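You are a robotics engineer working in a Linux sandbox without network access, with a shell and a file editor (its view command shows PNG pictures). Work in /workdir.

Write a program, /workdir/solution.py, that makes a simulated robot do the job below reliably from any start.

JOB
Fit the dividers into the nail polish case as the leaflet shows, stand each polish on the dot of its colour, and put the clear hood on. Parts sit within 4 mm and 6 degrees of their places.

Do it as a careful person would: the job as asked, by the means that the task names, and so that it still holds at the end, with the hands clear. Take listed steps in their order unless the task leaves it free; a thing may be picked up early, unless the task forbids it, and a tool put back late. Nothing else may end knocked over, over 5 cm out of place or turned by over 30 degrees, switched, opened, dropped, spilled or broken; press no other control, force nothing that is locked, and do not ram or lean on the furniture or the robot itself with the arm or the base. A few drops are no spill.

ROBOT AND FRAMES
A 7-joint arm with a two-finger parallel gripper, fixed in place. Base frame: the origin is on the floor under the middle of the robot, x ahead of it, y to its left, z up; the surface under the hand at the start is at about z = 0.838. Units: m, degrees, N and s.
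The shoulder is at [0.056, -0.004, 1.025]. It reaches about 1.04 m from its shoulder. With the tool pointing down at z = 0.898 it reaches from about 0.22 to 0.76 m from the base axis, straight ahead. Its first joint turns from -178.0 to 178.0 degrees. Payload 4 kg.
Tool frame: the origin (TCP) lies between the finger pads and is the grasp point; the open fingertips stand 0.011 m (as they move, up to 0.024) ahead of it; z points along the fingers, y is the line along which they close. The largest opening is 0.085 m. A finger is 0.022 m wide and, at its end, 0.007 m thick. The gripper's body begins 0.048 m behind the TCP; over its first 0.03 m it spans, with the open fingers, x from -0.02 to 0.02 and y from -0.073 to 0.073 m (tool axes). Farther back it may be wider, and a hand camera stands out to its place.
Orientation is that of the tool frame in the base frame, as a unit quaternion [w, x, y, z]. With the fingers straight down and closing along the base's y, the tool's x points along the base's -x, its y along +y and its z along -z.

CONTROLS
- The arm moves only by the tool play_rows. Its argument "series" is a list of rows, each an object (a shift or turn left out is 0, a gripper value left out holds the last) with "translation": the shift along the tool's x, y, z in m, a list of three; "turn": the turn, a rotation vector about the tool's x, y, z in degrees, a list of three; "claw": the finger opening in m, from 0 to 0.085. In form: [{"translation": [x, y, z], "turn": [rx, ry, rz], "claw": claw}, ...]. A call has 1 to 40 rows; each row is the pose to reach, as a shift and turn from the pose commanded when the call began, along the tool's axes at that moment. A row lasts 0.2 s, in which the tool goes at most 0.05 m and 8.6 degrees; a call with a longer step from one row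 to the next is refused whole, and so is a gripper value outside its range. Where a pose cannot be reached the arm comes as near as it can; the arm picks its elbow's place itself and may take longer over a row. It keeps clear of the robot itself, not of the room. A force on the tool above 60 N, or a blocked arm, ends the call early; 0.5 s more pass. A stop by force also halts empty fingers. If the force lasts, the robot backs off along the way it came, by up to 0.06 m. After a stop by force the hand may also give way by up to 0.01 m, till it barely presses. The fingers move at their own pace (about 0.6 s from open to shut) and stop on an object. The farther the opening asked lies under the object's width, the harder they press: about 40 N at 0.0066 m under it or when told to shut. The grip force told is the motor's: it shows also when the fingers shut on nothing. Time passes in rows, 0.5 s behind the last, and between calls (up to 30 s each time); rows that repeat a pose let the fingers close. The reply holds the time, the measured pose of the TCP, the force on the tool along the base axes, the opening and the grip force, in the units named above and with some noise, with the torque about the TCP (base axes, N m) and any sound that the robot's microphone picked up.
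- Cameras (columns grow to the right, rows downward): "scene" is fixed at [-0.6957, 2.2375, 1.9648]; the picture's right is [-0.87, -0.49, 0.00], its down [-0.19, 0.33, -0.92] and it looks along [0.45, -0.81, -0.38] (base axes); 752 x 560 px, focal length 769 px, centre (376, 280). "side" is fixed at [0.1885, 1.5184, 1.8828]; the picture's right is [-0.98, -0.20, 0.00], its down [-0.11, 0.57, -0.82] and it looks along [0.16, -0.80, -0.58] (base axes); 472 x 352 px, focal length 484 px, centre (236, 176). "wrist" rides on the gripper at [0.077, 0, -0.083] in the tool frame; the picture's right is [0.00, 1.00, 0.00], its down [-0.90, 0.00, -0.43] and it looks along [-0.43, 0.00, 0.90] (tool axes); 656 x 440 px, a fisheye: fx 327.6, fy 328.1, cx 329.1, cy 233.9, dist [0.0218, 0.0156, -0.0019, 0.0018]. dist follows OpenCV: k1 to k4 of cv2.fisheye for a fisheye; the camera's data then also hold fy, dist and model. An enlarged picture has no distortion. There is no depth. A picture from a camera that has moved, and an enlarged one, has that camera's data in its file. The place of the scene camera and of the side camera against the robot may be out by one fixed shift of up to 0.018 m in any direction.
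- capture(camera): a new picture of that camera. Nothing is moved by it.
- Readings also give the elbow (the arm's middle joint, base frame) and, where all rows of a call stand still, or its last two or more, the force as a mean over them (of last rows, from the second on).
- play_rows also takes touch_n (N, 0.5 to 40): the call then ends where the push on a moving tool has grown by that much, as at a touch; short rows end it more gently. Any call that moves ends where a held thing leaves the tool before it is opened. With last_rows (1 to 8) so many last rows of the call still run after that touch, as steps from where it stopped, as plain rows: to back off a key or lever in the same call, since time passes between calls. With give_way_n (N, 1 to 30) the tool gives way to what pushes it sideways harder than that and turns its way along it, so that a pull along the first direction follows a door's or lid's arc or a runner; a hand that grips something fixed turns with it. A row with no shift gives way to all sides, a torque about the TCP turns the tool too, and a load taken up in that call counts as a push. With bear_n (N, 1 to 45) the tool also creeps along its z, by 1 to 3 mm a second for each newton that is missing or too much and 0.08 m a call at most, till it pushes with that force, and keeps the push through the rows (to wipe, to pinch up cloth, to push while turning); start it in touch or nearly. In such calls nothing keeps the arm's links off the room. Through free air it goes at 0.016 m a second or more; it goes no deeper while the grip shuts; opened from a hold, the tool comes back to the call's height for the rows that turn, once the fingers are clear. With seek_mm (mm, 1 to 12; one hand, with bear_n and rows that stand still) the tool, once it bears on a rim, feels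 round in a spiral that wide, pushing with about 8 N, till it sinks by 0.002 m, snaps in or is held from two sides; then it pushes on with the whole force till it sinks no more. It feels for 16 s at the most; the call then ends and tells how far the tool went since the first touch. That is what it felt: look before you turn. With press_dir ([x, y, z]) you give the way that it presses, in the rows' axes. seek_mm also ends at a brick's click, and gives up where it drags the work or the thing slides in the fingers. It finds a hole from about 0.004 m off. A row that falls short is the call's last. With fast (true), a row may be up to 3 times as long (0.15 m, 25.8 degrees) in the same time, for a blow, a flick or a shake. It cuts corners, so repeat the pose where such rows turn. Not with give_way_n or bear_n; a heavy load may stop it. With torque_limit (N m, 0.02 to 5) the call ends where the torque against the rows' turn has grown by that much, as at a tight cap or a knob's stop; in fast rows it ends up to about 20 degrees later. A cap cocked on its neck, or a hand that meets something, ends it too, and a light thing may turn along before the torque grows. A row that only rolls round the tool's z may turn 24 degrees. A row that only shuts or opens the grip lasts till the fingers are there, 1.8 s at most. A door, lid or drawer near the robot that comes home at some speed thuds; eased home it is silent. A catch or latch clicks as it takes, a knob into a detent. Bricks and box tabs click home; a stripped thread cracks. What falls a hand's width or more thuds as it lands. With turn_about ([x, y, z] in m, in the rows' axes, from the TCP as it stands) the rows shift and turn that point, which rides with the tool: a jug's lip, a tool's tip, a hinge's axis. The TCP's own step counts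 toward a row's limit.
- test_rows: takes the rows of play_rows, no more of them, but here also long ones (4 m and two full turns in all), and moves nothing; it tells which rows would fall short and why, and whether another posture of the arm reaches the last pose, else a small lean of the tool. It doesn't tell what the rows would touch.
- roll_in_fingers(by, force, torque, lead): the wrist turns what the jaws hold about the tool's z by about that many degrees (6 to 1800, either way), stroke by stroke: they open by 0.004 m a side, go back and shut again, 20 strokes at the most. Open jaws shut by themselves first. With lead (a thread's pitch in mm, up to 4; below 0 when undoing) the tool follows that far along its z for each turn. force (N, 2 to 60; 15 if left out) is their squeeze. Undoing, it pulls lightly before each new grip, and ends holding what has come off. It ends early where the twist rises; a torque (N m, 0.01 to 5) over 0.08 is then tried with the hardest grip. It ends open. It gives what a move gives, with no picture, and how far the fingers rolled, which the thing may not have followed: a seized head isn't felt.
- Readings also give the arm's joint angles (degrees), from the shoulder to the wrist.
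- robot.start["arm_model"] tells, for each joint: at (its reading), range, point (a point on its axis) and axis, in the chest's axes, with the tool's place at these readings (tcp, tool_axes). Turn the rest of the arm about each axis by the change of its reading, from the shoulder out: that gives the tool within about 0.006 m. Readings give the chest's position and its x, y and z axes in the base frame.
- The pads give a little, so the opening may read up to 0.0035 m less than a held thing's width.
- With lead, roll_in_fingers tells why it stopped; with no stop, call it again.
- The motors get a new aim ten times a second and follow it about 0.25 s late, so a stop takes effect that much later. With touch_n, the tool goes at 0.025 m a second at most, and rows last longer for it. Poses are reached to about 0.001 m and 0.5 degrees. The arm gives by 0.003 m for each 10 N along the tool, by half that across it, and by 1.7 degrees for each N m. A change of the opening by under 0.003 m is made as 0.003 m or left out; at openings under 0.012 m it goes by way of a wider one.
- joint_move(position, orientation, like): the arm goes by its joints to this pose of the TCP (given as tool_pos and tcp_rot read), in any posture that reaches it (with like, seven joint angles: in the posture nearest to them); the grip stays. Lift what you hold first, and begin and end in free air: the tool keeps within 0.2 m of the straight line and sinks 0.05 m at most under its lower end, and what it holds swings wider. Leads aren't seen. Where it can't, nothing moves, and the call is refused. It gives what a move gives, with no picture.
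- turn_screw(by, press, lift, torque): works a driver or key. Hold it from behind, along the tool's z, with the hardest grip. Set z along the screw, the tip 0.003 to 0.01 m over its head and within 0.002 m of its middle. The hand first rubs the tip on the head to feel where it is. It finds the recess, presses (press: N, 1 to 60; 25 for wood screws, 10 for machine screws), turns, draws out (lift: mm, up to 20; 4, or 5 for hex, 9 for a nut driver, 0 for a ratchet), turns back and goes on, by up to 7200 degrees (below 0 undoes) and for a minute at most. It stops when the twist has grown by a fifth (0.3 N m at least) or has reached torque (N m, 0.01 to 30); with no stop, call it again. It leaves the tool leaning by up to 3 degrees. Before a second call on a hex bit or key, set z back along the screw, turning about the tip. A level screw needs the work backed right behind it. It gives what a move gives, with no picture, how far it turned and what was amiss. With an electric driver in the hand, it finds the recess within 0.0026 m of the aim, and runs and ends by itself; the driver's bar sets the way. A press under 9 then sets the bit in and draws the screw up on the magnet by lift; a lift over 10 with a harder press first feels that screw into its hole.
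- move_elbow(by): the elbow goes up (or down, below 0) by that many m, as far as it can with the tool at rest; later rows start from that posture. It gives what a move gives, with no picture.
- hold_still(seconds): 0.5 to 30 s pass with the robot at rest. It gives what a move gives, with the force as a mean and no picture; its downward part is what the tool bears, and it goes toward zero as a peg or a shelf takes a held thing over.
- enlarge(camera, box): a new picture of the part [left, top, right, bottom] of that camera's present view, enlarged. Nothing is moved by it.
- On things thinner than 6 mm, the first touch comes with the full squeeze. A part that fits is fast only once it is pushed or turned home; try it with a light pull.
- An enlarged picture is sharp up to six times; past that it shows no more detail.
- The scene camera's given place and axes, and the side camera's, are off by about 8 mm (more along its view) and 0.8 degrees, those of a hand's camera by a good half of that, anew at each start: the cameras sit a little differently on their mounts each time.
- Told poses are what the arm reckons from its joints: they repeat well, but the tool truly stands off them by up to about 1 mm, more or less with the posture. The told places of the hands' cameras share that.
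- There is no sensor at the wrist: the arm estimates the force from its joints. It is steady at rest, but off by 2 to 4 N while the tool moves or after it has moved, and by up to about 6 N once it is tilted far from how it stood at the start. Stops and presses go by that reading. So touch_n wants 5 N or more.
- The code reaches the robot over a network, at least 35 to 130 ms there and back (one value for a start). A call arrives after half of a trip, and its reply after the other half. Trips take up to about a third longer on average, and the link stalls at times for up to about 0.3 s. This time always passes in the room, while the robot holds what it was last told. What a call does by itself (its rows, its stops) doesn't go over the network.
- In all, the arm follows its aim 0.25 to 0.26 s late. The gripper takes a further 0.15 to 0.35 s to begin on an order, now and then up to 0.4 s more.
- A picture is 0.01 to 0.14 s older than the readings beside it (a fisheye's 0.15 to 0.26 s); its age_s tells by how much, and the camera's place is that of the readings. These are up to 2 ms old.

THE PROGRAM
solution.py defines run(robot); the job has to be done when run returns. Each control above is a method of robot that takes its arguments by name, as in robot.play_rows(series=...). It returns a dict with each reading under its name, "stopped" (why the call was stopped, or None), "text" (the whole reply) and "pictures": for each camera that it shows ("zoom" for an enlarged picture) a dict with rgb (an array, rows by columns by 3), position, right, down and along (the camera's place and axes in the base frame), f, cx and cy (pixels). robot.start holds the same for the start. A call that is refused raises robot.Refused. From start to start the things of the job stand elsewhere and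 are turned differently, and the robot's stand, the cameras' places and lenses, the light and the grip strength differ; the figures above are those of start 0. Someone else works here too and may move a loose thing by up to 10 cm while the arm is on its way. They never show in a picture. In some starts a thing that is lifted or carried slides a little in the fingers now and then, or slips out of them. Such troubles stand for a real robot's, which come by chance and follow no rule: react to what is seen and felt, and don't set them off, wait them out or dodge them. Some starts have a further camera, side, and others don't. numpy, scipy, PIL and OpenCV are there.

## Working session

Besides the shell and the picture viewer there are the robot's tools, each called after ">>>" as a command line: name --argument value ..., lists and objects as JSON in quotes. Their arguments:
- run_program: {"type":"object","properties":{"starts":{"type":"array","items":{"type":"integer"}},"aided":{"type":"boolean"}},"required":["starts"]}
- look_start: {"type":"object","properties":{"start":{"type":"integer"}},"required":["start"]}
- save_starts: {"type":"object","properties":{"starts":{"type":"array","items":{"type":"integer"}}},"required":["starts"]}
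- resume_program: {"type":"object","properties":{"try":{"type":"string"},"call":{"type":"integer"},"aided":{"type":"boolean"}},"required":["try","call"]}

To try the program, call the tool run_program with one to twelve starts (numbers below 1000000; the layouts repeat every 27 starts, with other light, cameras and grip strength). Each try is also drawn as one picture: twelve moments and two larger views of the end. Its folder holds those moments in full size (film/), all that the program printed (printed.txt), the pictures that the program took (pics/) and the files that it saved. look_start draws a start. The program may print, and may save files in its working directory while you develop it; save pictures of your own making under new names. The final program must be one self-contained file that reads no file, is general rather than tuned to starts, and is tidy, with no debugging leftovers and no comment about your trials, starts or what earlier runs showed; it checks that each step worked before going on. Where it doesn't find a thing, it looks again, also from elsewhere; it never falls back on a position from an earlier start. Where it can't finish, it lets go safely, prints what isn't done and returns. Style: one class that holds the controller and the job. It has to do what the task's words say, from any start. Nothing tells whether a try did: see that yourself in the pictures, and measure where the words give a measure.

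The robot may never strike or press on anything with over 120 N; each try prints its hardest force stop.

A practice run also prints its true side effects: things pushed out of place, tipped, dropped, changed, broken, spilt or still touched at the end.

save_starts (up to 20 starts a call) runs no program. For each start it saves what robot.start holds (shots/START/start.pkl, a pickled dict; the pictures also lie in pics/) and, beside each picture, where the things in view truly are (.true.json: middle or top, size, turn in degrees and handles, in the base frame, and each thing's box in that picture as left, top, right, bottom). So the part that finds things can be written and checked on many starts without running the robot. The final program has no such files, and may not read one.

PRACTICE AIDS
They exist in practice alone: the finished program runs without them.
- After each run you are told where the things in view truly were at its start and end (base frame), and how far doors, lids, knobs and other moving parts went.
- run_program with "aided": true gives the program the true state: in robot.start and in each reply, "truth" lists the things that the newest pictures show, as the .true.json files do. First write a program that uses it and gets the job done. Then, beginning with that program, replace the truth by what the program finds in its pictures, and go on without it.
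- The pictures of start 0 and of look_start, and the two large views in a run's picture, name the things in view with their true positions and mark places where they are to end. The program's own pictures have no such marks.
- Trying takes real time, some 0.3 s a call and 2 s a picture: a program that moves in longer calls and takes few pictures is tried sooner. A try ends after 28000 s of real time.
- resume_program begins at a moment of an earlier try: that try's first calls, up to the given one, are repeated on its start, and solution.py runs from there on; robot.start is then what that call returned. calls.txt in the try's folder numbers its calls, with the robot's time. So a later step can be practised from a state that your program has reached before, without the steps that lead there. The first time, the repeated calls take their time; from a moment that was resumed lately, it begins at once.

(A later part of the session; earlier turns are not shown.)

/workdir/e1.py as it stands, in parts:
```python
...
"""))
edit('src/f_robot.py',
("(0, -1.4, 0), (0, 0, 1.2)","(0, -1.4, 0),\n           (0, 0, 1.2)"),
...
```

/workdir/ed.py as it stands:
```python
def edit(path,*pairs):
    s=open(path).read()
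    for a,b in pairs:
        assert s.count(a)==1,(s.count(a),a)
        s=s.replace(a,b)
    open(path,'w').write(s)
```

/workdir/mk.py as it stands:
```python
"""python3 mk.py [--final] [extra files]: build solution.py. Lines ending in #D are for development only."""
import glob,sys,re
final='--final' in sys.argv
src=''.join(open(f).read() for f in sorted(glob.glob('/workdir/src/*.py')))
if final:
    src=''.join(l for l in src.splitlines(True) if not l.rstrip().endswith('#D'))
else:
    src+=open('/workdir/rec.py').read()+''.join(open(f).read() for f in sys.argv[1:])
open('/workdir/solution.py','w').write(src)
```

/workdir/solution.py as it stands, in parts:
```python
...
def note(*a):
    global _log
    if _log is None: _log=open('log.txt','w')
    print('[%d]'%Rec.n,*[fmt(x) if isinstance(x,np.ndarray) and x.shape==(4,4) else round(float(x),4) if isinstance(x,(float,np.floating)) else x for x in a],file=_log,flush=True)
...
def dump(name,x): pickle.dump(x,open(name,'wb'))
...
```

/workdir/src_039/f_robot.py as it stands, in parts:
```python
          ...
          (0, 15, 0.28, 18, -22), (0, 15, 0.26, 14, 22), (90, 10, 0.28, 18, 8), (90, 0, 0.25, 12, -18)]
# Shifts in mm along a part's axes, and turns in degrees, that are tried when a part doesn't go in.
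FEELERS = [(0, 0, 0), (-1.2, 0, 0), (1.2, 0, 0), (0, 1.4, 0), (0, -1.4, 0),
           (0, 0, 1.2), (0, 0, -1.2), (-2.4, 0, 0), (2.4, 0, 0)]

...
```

```bash
cd /workdir && python3 - <<'E'
from ed import edit
edit('src/f_robot.py',("""# Shifts in mm along a part's axes, and turns in degrees, that are tried when a part doesn't go in.
FEELERS = [(0, 0, 0), (-1.2, 0, 0), (1.2, 0, 0), (0, 1.4, 0), (0, -1.4, 0),
           (0, 0, 1.2), (0, 0, -1.2), (-2.4, 0, 0), (2.4, 0, 0)]""","""# Shifts in mm along a part's axes, and turns in degrees, that are tried one by one till the part goes in.
FEELERS = [(-0.4, 0, 0), (-1.4, 0, 0), (0.9, 0, 0), (-0.4, 1.4, 0), (-0.4, -1.4, 0),
           (-0.4, 0, 1.2), (-0.4, 0, -1.2), (-2.6, 0, 0), (2.2, 0, 0)]"""))
E
cat src/d_room.py src/e_arm.py | head -300
```

```text
# ------------------------------------------------------------------ free space

def foot_points(view, z):
    """Where each pixel's ray meets the plane at z."""
    rows, columns = view.clear.shape
    x, y = np.meshgrid((np.arange(columns) - view.cx) / view.fx, (np.arange(rows) - view.cy) / view.fy)
    depth = np.ones_like(x)
    if view.dist is not None:
        angle = radius = np.maximum(np.hypot(x, y), 1e-9)
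        for _ in range(4):
            angle = radius / np.polyval([*view.dist[::-1], 1.0], angle ** 2)
        depth = radius / np.tan(angle)
    rays = np.stack([x, y, depth], -1) @ view.axes.T
    return view.place[:2] + rays[..., :2] * (z - view.place[2]) / np.minimum(rays[..., 2:], -1e-3)


def counter_grid(row, step):
    return carry(row, plan_grid((-0.66, -0.36), (0.66, 0.3), step)).astype(np.float32) * np.float32([1, 1, 0])


def grid_index(grid, points):
    steps = (np.array([grid[0, -1], grid[-1, 0]]) - grid[0, 0]) / (np.array(grid.shape[1::-1])[:, None] - 1)
    return (points[..., :2] - grid[0, 0, :2]) @ np.linalg.inv(steps[:, :2])


def grid_lookup(image, grid, points):
    return sample(image, grid_index(grid, points))


def tidied(mask, operation, size):
    return cv2.morphologyEx(mask.astype(np.uint8), operation, np.ones((size, size), np.uint8)) > 0


def mark_ground(views, row):
    """Mark where each view shows the bare counter: there its grain agrees with that in another view."""
    grid = counter_grid(row, 0.0015)
    grains = []
    for view in views:
        pixels = project(view, grid + COUNTER * UP)
        flat = sample(blur(layer(view, 'edges')[..., 0], view.fx / 700), pixels)
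        grain = blur(flat, 0.7) - blur(flat, 2.5)
        grain /= np.sqrt(blur(grain * grain, 2.0)) + 0.004
        dx, dy = cv2.Sobel(grain, -1, 1, 0), cv2.Sobel(grain, -1, 0, 1)
        xx, xy, yy = blur(dx * dx, 3.0), blur(dx * dy, 3.0), blur(dy * dy, 3.0)
        grains.append(grain * (np.hypot(xx - yy, 2 * xy) < 0.85 * (xx + yy)) * (sample(view.clear, pixels) > 0.99))
    for view, grain in zip(views, grains):
        match = np.zeros_like(grain)
        for other, other_grain in zip(views, grains):
            if np.linalg.norm(view.place - other.place) > 0.03:
                match = np.maximum(match, blur(grain * other_grain, 3.0))
        bare = tidied(tidied(match > 0.4, cv2.MORPH_OPEN, 7), cv2.MORPH_CLOSE, 7)
        plain = ramp(hsv_of(view)[1], 0.35, 0.25)
        view.ground, view.token = grid_lookup(bare, grid, foot_points(view, COUNTER)) * plain > 0.5, object()


def bare_counter(view, row):
    """Where a view shows the counter. Where its grain is burnt out, the gaps between the marked patches
    and the stretch in front of the case count as well."""
    ground = layer(view, 'ground') > 0.5
    aside, back = np.moveaxis((foot_points(view, COUNTER) - row[:2, 3]) @ row[:2, :2], -1, 0)
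    burnt = (blur(view.rgb, 2).max(-1) > 245) & (hsv_of(view)[1] < 0.3) & (view.balance.min() < 1 / 250)
    return ground | burnt & (tidied(ground, cv2.MORPH_CLOSE, 71) | (abs(aside - 0.05) < 0.35) & (back < -0.05))


def kind_of(name):
    return name.split()[0]


def solids(name):
    """A thing as boxes (low, high, 0) and rounded rods (end, end, radius) in its own axes."""
    kind = kind_of(name)
    if kind in DOTS:
        return [(0.011 * UP, 0.021 * UP, 0.0155), (0.035 * UP, 0.066 * UP, 0.0085)]
    if kind in LENGTH:
        half = np.array([LENGTH[kind], PLATE]) / 2
        return [(level(-half, 0.0), level(half, WALL), 0)]
    if kind == 'hood':
        return [(level(-HOOD, 0.0), HOOD, 0), (HOOD[2] * UP, (KNOB_TOP - 0.008) * UP, KNOB + 0.001)]
    if kind == 'rack':
        return [(np.array([x - 0.005, -0.008, 0.0]), np.array([x + 0.005, 0.008, 0.012]), 0) for x in (-0.04, 0.04)]
    if kind == 'bump':
        return [(np.array([-0.011, -0.004, 0.0]), np.array([0.011, 0.004, 0.003]), 0)]
    inner = RIM - PLATE
    walls = [(-RIM, [-inner[0], RIM[1]]), ([inner[0], -RIM[1]], RIM),
             (-RIM, [RIM[0], -inner[1]]), ([-RIM[0], inner[1]], RIM)]
    return [(level(-BASE, -0.012), level(BASE, 0.0), 0)] + [(level(a, 0.0), level(b, WALL), 0) for a, b in walls]


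def distance_to(name, frame, points):
    local, gaps = carry(np.linalg.inv(frame), points), []
    for low, high, radius in solids(name):
        beyond = np.maximum(low - local, local - high)
        gaps.append(np.linalg.norm(np.maximum(beyond, 0), axis=-1) + np.minimum(beyond.max(-1), 0) - radius)
    return np.min(gaps, 0)


def bounds(name, margin=0.0):
    parts = solids(name)
    low, high = np.min([a - r for a, _, r in parts], 0), np.max([b + r for _, b, r in parts], 0)
    return corners(*zip(low - margin, high + margin))


def hidden(view, things, margin=0.001):
    """The view without the parts of it that these things cover."""
    clear = view.clear.copy()
    for name, frame in things.items():
        for low, high, radius in solids(name):
            pixels = project(view, carry(frame, corners(*zip(low - radius - margin, high + radius + margin))))
            cv2.fillConvexPoly(clear, cv2.convexHull(np.clip(pixels, -2e4, 2e4).astype(np.int32)), 0)
    return Record(**{**vars(view), 'clear': clear})


def thing_balls(name):
    """A thing as balls (x, y, z, radius) in its own axes."""
    balls = []
    for low, high, radius in solids(name):
        spans = [np.linspace(a, b, 1 + int((b - a) / 0.03) + (b - a > 0.005)) if radius else
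                 np.linspace(a + 0.002, b - 0.002, 1 + int((b - a) / 0.025)) for a, b in zip(low, high)]
        balls += [[*point, radius or 0.002] for point in corners(*spans)]
    return np.array(balls)


def hand_balls(opening):
    """The gripper, its camera and the wrist as balls (x, y, z, radius) in the tool's axes."""
    y, tip = opening / 2, reach_of_tips(opening)
    pivot = np.array([0.007, y + 0.0255, tip - 0.051, 0.008])
    knee = np.array([0.008, 0.0555 + 0.08 * opening, -0.064 - 0.28 * opening, 0.009])
    quarter = [[0.0095, y + 0.0015, tip - 0.0015, 0.0015], [0.0095, y + 0.006, tip - 0.0015, 0.0015],
               *([0.006, y + 0.003 + back / 7, tip - back, 0.005] for back in np.arange(0.006, 0.04, 0.008)),
               [0.005, y + 0.013, tip - 0.043, 0.008], [0.012, y + 0.007, tip - 0.046, 0.008],
               pivot, (pivot + knee) / 2, knee, [0.012, 0.02, -0.072, 0.014]]
    middle = [[0, 0.014, -0.098, 0.03], [0.082, 0.008, -0.094, 0.024], [0.062, 0.024, -0.165, 0.027]]
    single = [[0.05, 0, -0.112, 0.02], [-0.043, 0, -0.107, 0.023],
              *([0, 0, -back, 0.045] for back in (0.135, 0.17, 0.21, 0.26, 0.31))]
    return np.vstack([np.array(quarter) * [i, j, 1, 1] for i in (-1, 1) for j in (-1, 1)]
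                     + [np.array(middle) * [1, j, 1, 1] for j in (-1, 1)] + [single])


def new_room(row):
    """An unexplored map of the space over the counter. Its near side and its top count as free."""
    step = 0.006
    grid = counter_grid(row, step)
    heights = COUNTER + step * np.arange(2, 54)
    back = (grid - row[:3, 3]) @ row[:3, 1]
    near = (back < -0.19) | (np.linalg.norm(grid[..., :2] - SHOULDER[:2], axis=-1) < 0.36)
    high = (back < 0.17) & (heights[:, None, None] > 1.125)
    return Record(row=row, step=step, grid=grid, heights=heights, free=near | high, wall=back > 0.17,
                  counter=np.zeros(near.shape, bool), board=np.zeros(near.shape, bool), gaps=None, fixed={})


def carve(room, views, things):
    """Free the space through which the views see the counter, a board or a thing of the job."""
    grid = room.grid
    boards = plan_map(views, 'wood', grid, BOARD) > 0.35
    for name, frame in things.items():
        if abs(frame[2, 3] - BOARD) < 0.002 and tilt_of(frame) < 5:
            boards |= distance_to(name, frame, grid + (BOARD + 0.015) * UP) < 0.008
    room.board |= tidied(tidied(tidied(boards, cv2.MORPH_OPEN, 3), cv2.MORPH_CLOSE, 9), cv2.MORPH_OPEN, 9)
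    for view in views:
        bare = bare_counter(view, room.row)
        room.counter |= sample(bare, project(view, grid + COUNTER * UP)) > 0.5
        lowest = np.where(bare, COUNTER, 9).astype(np.float32)
        lowest[(layer(view, 'wood') > 0.25) & (grid_lookup(room.board, grid, foot_points(view, BOARD)) > 0.5)] = COUNTER
        for name, frame in things.items():
            box = carry(frame, bounds(name))
            inside = np.zeros(lowest.shape, np.uint8)
            cv2.fillConvexPoly(inside, cv2.convexHull(np.clip(project(view, box), -2e4, 2e4).astype(np.int32)), 1)
            inside = (inside > 0) & (layer(view, name) > 0.5 if name in DOTS else True)
            lowest[inside] = np.minimum(lowest[inside], box[:, 2].max())
        lowest[view.clear < 0.5] = 9
        lowest = cv2.morphologyEx(lowest, cv2.MORPH_OPEN, np.ones((5, 5), np.uint8))
        for k, z in enumerate(room.heights):
            room.free[k] |= sample(9 - lowest, project(view, grid + z * UP)) > 9 - z
    room.free[room.heights < 0.96] |= room.board
    for name, frame in things.items():
        spot = np.linalg.norm(grid[..., :2] - frame[:2, 3], axis=-1) < 0.14
        points = grid[spot] + room.heights[:, None, None] * UP
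        local, box = carry(np.linalg.inv(frame), points), bounds(name, 0.02)
        room.free[:, spot] |= (distance_to(name, frame, points) < 0.014 if name in DOTS or tilt_of(frame) > 5
                               else np.all((local > box[0]) & (local < box[-1] + UP), -1))
    solid = np.array([tidied(~free, cv2.MORPH_OPEN, 3 if z > COUNTER + 0.04 else 1)
                      for z, free in zip(room.heights, room.free)])
    for k in np.nonzero(room.heights > 1.03)[0]:
        solid[k] &= tidied(solid[k - 1], cv2.MORPH_DILATE, 1 + 2 * (k % 2)) | room.wall
    labels, _ = ndimage.label(solid)
    solid &= (np.bincount(labels.ravel()) > 60)[labels]
    room.gaps = room.step * np.float32(ndimage.distance_transform_edt(~solid) - ndimage.distance_transform_edt(solid))


def room_at(room, things, tools, balls):
    """For each pose, the room that its balls have. Surfaces that are known well count as farther off than they are."""
    points = np.swapaxes(tools[:, :3, :3] @ balls[:, :3].T + tools[:, :3, 3:], 1, 2)
    radii = np.broadcast_to(balls[:, 3], points.shape[:2])
    gap = 5 * (points[..., 2] - radii - COUNTER)
    if room is not None:
        columns, rows = np.moveaxis(grid_index(room.grid, points), -1, 0)
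        index = [(points[..., 2] - room.heights[0]) / room.step, rows, columns]
        gap = np.minimum(gap - 5 * (BOARD - COUNTER) * (grid_lookup(room.board, room.grid, points) > 0.3),
                         ndimage.map_coordinates(room.gaps, index, order=1, mode='nearest') - radii)
        things = {**room.fixed, **things}
    for name, frame in things.items():
        close = np.linalg.norm(points - frame[:3, 3], axis=-1) < (0.14 if name in DOTS else 0.2)
        gap[close] = np.minimum(gap[close], 1.7 * (distance_to(name, frame, points[close]) - radii[close]))
    return gap.min(1)


def free_spots(room, things, frame, name, count):
    """Shifts that bring a thing to the barest stretches of the counter within easy reach, the nearer the better."""
    bare = tidied(room.counter, cv2.MORPH_CLOSE, 7) & ~room.board & np.all(room.gaps[:12] > 0, 0)
    for other, place in things.items():
        hull = grid_index(room.grid, carry(place, bounds(other)))
        bare = cv2.fillConvexPoly(bare.astype(np.uint8), cv2.convexHull(hull.round().astype(np.int32)), 0) > 0
    margins = ndimage.distance_transform_edt(np.pad(bare, 1))[1:-1, 1:-1] * room.step
    spots = room.grid[::2, ::2]
    foot = carry(frame, corners(*np.linspace(bounds(name)[0], bounds(name)[-1], 4).T)) - frame[:3, 3]
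    margin = grid_lookup(margins, room.grid, spots[:, :, None] + foot).min(-1)
    reach = np.linalg.norm((spots - SHOULDER)[..., :2], axis=-1)
    merit = (np.minimum(margin, 0.07) - 0.3 * np.maximum(abs(reach - 0.47) - 0.08, 0)
             - 0.05 * np.linalg.norm((spots - frame[:3, 3])[..., :2], axis=-1))
    merit[margin < 0.015] = -1
    return [level(spots[j, i] - frame[:3, 3], 0.0) for j, i in peaks(merit, count, 7) if merit[j, i] > -1]


# ------------------------------------------------------------------ the arm

SHOULDER = np.array([0.06, 0.0, 1.025])
UPPER_ARM, FOREARM, HAND = 0.421, 0.3145, 0.3095


def joints_for(tools):
    """The joint angles, in degrees, that reach a pose, or each of several, with the elbow up."""
    x, y, z = (tools[..., :3, 3] - HAND * tools[..., :3, 2] - SHOULDER).T
    stretch = (x * x + y * y + z * z - UPPER_ARM ** 2 - FOREARM ** 2) / (2 * UPPER_ARM * FOREARM)
    bend = np.arccos(np.clip(stretch, -1, 1))
    lift = np.arctan2(np.hypot(x, y), z) - np.arctan2(FOREARM * np.sin(bend), UPPER_ARM + FOREARM * np.cos(bend))
    forearm = Rotation.from_euler('ZY', np.stack([np.arctan2(y, x), lift + bend], -1))
    rest = forearm.inv().as_matrix() @ tools[..., :3, :3]
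    return np.degrees([np.arctan2(y, x), lift, 0 * x, bend, -np.arctan2(rest[..., 1, 2], rest[..., 0, 2]),
                       np.arccos(np.clip(rest[..., 2, 2], -1, 1)), -np.arctan2(-rest[..., 2, 1], rest[..., 2, 0])])


def slack(tools):
    """How many degrees the nearest joint keeps from an awkward angle; below 0 the pose is out of reach."""
    first, _, _, elbow, roll, wrist, twist = joints_for(tools)
    return np.min([150 - abs(first), elbow - 16, 140 - elbow, 120 - abs(roll),
                   wrist - 14, 113 - wrist, 160 - abs(twist)], 0)


def straight(start, end, step=0.04, turn=7.0):
    change = turn_of(start[:3, :3].T @ end[:3, :3])
    shift = end[:3, 3] - start[:3, 3]
    count = int(max(np.linalg.norm(shift) / step, np.degrees(np.linalg.norm(change)) / turn)) + 1
    return [pose(start[:3, 3] + part * shift, start[:3, :3] @ spin(part * change))
            for part in np.arange(1, count + 1) / count]


def swung(start, end, step=0.04):
    """Poses round the arm's base from start to end, on which the last joint never has to wrap."""
    def terms(tool):
        offset = tool[:3, 3] - SHOULDER
        return np.array([azimuth(offset), np.hypot(*offset[:2]), offset[2], joints_for(tool)[6],
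                         *(tool[:3, 2] @ spin(azimuth(offset) * UP))])

    first, last = terms(start), terms(end)
    marks = [start]
    for part in np.arange(1, 60) / 60:
        angle, radius, height, twist, *way = first + part * (last - first)
        tool = pose(SHOULDER + radius * heading(angle) + height * UP, spin(angle * UP) @ along(unit(np.array(way))))
        marks.append(nudged(tool, [0, 0, 0, 0, 0, np.radians(joints_for(tool)[6] - twist)]))
    marks.append(end)
    effort = np.cumsum([max(np.linalg.norm(b[:3, 3] - a[:3, 3]) / step,
                            np.degrees(np.linalg.norm(turn_of(a[:3, :3].T @ b[:3, :3]))) / 7.0)
                        for a, b in zip(marks, marks[1:])])
    count = int(effort[-1]) + 1
    poses = []
    for at in np.interp(np.arange(1, count + 1) / count * effort[-1], [0, *effort], np.arange(61))[:-1]:
        a, b = marks[int(at)], marks[int(at) + 1]
        poses.append(pose(a[:3, 3] + at % 1 * (b[:3, 3] - a[:3, 3]),
                          a[:3, :3] @ spin(at % 1 * turn_of(a[:3, :3].T @ b[:3, :3]))))
    return poses + [end]


def eye_pose(place, yaw, lean):
    """The tool's pose that puts the camera at a place; yaw counts from the arm's own direction."""
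    axes = hand_axes(azimuth(place - SHOULDER) + np.radians(yaw), np.radians(lean))
    return pose(place - axes @ CAMERA, axes)
```

```bash
cd /workdir && sed -n 1,30p src/e_plan.py; sed -n 80,240p src/e_plan.py
```

```text
# ------------------------------------------------------------------ planning

SPARE = 0.014
TIGHT = 0.2


def seat_of(name):
    """Where a part belongs, in the case's axes."""
    kind, side = kind_of(name), 1 if name.endswith('1') else -1
    if kind in DOTS:
        return flat_pose(*PITCH * DOTS[kind], 0.0, 0.0)
    if kind == 'grey':
        return flat_pose(0.0, side * SLOT['brown'], 0.0, 0.0)
    return flat_pose(side * SLOT['grey'], 0.0, 0.0, np.pi / 2) if kind == 'brown' else np.eye(4)


def rise_of(name):
    """How high over a place a part is brought before it is lowered."""
    return 0.075 if kind_of(name) in LENGTH else 0.09


def turns_of(name, frame):
    """The turns about its own z that leave a part the same."""
    count = 2 if name not in DOTS else 24 if tilt_of(frame) < 10 else 72
    return np.array([flat_pose(0, 0, 0, 2 * np.pi * k / count) for k in range(count)])


def grasp_at(point, width, inset, axes, cost, dip=0.0):


def best_turns(room, things, name, frame, grasps, slanting=False):
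    """For each grasp of a part at this pose: the best merit, its ease, and the turn of the part that gives it.
    The hand comes straight down or, slanting, along its fingers."""
    turns, found = turns_of(name, frame), []
    for grasp in grasps:
        tools = frame @ turns @ grasp.tool
        rises = -0.12 * tools[:, :3, 2] if slanting else np.tile(rise_of(name) * UP, (len(tools), 1))
        ease = ease_of(room, things, name, frame, tools, rises, grasp.width)
        lean = np.degrees(np.arccos(np.clip(-tools[:, 2, 2], -1, 1)))
        awkward = (lean / 35) ** 1.5 + (joints_for(tools)[6] / 130) ** 2
        merit = 10 * np.minimum(ease, 1) + np.minimum(ease, 2) - awkward - 2 * slanting
        k = np.argmax(merit)
        found.append(Record(grasp=grasp, merit=merit[k], ease=ease[k], turn=turns[k], rise=rises[k]))
    return [option for option in found if option.ease > TIGHT]


def plan_move(room, things, name, goals, slanting=False):
    """The best way to take a part to one of the goals, given as (pose, cost), or None."""
    grasps = grasps_of(name, things[name])
    picks = {id(pick.grasp): pick for pick in best_turns(room, things, name, things[name], grasps, slanting)}
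    plans = []
    for goal, cost in goals:
        for put in best_turns(room, things, name, goal, [pick.grasp for pick in picks.values()]):
            pick = picks[id(put.grasp)]
            merit = pick.merit + put.merit - cost - put.grasp.cost
            plans.append(Record(name=name, grasp=put.grasp, pick=pick.turn, rise=pick.rise, goal=goal,
                                pick_ease=pick.ease, ease=min(pick.ease, put.ease), merit=merit))
            plans[-1].put = put.turn  #D
    return best_of(plans)


def ease_in(plan):
    return plan.ease if plan else 0.0


def best_of(plans):
    return max(filter(None, plans), key=lambda plan: plan.merit, default=None)


def resting_places(room, things, name):
    """Goals on the bare counter: upright, or for a lying bottle also lying another way."""
    frame, others = things[name], {other: place for other, place in things.items() if other != name}
    upright = flat_pose(*frame[:2, 3], COUNTER, azimuth(frame[:3, 0]))
    goals = [(shifted(upright, shift), 1.5 + 3 * np.linalg.norm(shift))
             for shift in free_spots(room, others, upright, name, 4)]
    if tilt_of(frame) > 45:
        for turn in (-np.pi / 2, np.pi / 2):
            lying = lying_polish(frame[:3, 3], azimuth(frame[:3, 3] - SHOULDER) + turn)
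            goals += [(shifted(lying, shift), 8.0) for shift in free_spots(room, others, lying, name, 1)]
    return goals


def ledges_of(hood):
    """Poses in which a divider lies flat on the hood, its top edge so far out that its faces can be pinched."""
    outs = [heading(k * np.pi / 2) for k in range(4)]
    return [hood @ pose(out * (abs(out) @ HOOD + 0.014 - WALL) + (HOOD[2] + PLATE / 2) * UP,
                        np.column_stack([np.cross(UP, out), UP, out])) for out in outs]


def brink_cost(room, frame):
    """The cost of handling a part so near the counter's front edge that it could fall to the floor."""
    away = room.row[:3, 1]
    return 7 * ramp(frame[:3, 3] @ away - np.percentile(room.grid[room.counter] @ away, 0.5), 0.13, 0.06)


def plan_rescue(room, things, name, seat):
    """The next move for a fallen divider: by its faces to its seat, else by its edges onto the hood,
    which may first have to go to a place with room beside it."""
    def onward(there):
        return plan_move(room, there, name, [(seat, 0.0)], slanting=True)

    def laying(hood, least):
        there = {**things, 'hood': hood}
        nexts = [(ledge, onward({**there, name: ledge})) for ledge in ledges_of(hood)]
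        goals = [(ledge, brink_cost(room, ledge) - then.merit) for ledge, then in nexts if ease_in(then) > least]
        move = plan_move(room, there, name, goals, slanting=True)
        return move and Record(**{**vars(move), 'ease': move.pick_ease})

    plan = onward(things)
    if ease_in(plan) > 0.35 or 'hood' not in things:
        return plan
    plan = max(plan, laying(things['hood'], 0.55), key=ease_in)
    if ease_in(plan) > 0.35 or things[name][2, 3] > COUNTER + HOOD[2]:
        return plan
    for hood, _ in resting_places(room, things, 'hood'):
        if np.linalg.norm((hood - things['hood'])[:3, 3]) > 0.02 and ease_in(laying(hood, 0.65)) > ease_in(plan) + 0.22:
            return plan_move(room, things, 'hood', [(hood, 0.0)]) or plan
    return plan


def plan_shove(room, things, name):
    """The best way to slide a fallen divider lengthwise into the open with the shut fingers, or None."""
    frame, others = things[name], {other: place for other, place in things.items() if other != name}
    half, balls, plans = LENGTH[kind_of(name)] / 2, thing_balls(name), []
    for sign, length in product((-1, 1), (0.03, 0.06, 0.09, 0.12)):
        way = sign * heading(azimuth(frame[:3, 0]))
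        slid = np.array([shifted(frame, part * length * way + 0.008 * UP) for part in np.linspace(0, 1, 40)])
        gaps, ending = room_at(room, others, slid, balls), carry(np.linalg.inv(room.row), slid[-1, :3, 3])
        if gaps.min() < min(gaps[0], 0.0) - 0.003 or ending[1] < -0.2:
            continue
        over = carry(slid[-1], MIDDLE) + reach_of_tips(WALL) * UP
        hands = np.array([pose(over, hand_axes(azimuth(way) + yaw)) for yaw in (0, np.pi)])
        leeway = np.minimum(room_at(room, others, hands, hand_balls(WALL + SPARE)),
                            0.68 - np.linalg.norm((over - SHOULDER)[:2]))
        gain = 100 * np.clip(leeway.max(), -0.02, 0.02) + 4 * length
        for height, aside, yaw in product((0.005, 0.011, 0.017, 0.029), (-0.007, 0.0, 0.007), np.arange(4) * np.pi / 2):
            end = carry(frame, np.array([-sign * half, 0.0, height])) + aside * np.cross(UP, way)
            start = pose(end - 0.02 * way + reach_of_tips(0.0) * UP, hand_axes(azimuth(way) + yaw))
            tools = np.array([shifted(start, part * shift) for shift in (0.09 * UP, (length + 0.01) * way)
                              for part in np.linspace(0, 1, 12)])
            ease = min(slack(tools).min() / 6, room_at(room, others, tools, hand_balls(0.0)).min() / 0.01, 1.0)
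            plans.append(Record(start=start, shift=(length + 0.01) * way, ease=ease,
                                merit=ease + gain - 20 * (abs(height - WALL / 2) + abs(aside))))
    return best_of([plan for plan in plans if plan.ease > TIGHT])


def plan_way(room, things, name, seat):
    """The best plan that brings a part to its seat, if one is given, or else to a better place on the counter."""
    if has_fallen(name, things[name]):
        return plan_rescue(room, things, name, seat)
    goals = [] if seat is None else [(seat, 0.0)]
    plan = plan_move(room, things, name, goals) if goals else None
    if not goals or name in DOTS and ease_in(plan) < 1:
        goals += resting_places(room, things, name)
        plan = plan_move(room, things, name, goals)
    if name in DOTS and ease_in(plan) < 0.8:
        plan = best_of([plan, plan_move(room, things, name, goals, slanting=True)])
    return plan


def plan_route(room, things, start, end, balls):
    """The lowest way from start to end on which the balls keep clear of everything, and its ease."""
    def drawn_in(tool, z, radius):
        offset = level(tool[:3, 3] - SHOULDER, 0.0)
        return pose(level(SHOULDER + unit(offset) * min(np.linalg.norm(offset), radius), z), tool[:3, :3])

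    def upright(tool):
        turn = np.arccos(np.clip(-tool[2, 2], -1, 1)) * unit(np.cross(tool[:3, 2], -UP))
        return pose(tool[:3, 3], spin(turn) @ tool[:3, :3])

    ends = np.array([start, end])
    room_at_ends, leeway = room_at(room, things, ends, balls) - 0.002, min(slack(ends).min() - 3, 3)
    routes = []
    for lift, radius, levelled in product((0.0, 0.013, 0.03, 0.06, 0.11, 0.18), (1.0, 0.58, 0.48), (False, True)):
        heights = np.maximum(ends[:, 2, 3], min(ends[:, 2, 3].min() + lift, 1.18))
        first, last = (drawn_in(tool, z, radius) for tool, z in zip(ends, heights))
        stops = [first, upright(first), upright(last), last] if levelled else [first, last]
        path = straight(start, first) + [tool for a, b in zip(stops, stops[1:]) for tool in [a] + swung(a, b)]
        path += [last] + straight(last, end)
        dense = np.array([tool for a, b in zip([start] + path, path) for tool in straight(a, b, 0.012, 3.0)])
        from_ends = np.linalg.norm(dense[:, None, :3, 3] - ends[:, :3, 3], axis=-1)
        wanted = np.minimum(0.035, np.min(room_at_ends + 0.25 * from_ends, 1))
        ease = 1 + min(np.min((room_at(room, things, dense, balls) - wanted) / np.maximum(wanted, 0.01)),
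                       (slack(dense).min() - leeway) / 8)
        routes.append((min(ease, 1) - 0.01 * len(routes), path))
        if ease >= 0.95:
            break
    return max(routes, key=lambda route: route[0])
```

```bash
cd /workdir && python3 mk.py --final && python3 lint.py && cp solution.py v/sol_042.py && grep -c "#D\|note(\|dump(" solution.py
```

```text
undefined set()
2120 lines; >120: 0 >130: 0 max 120
0
```

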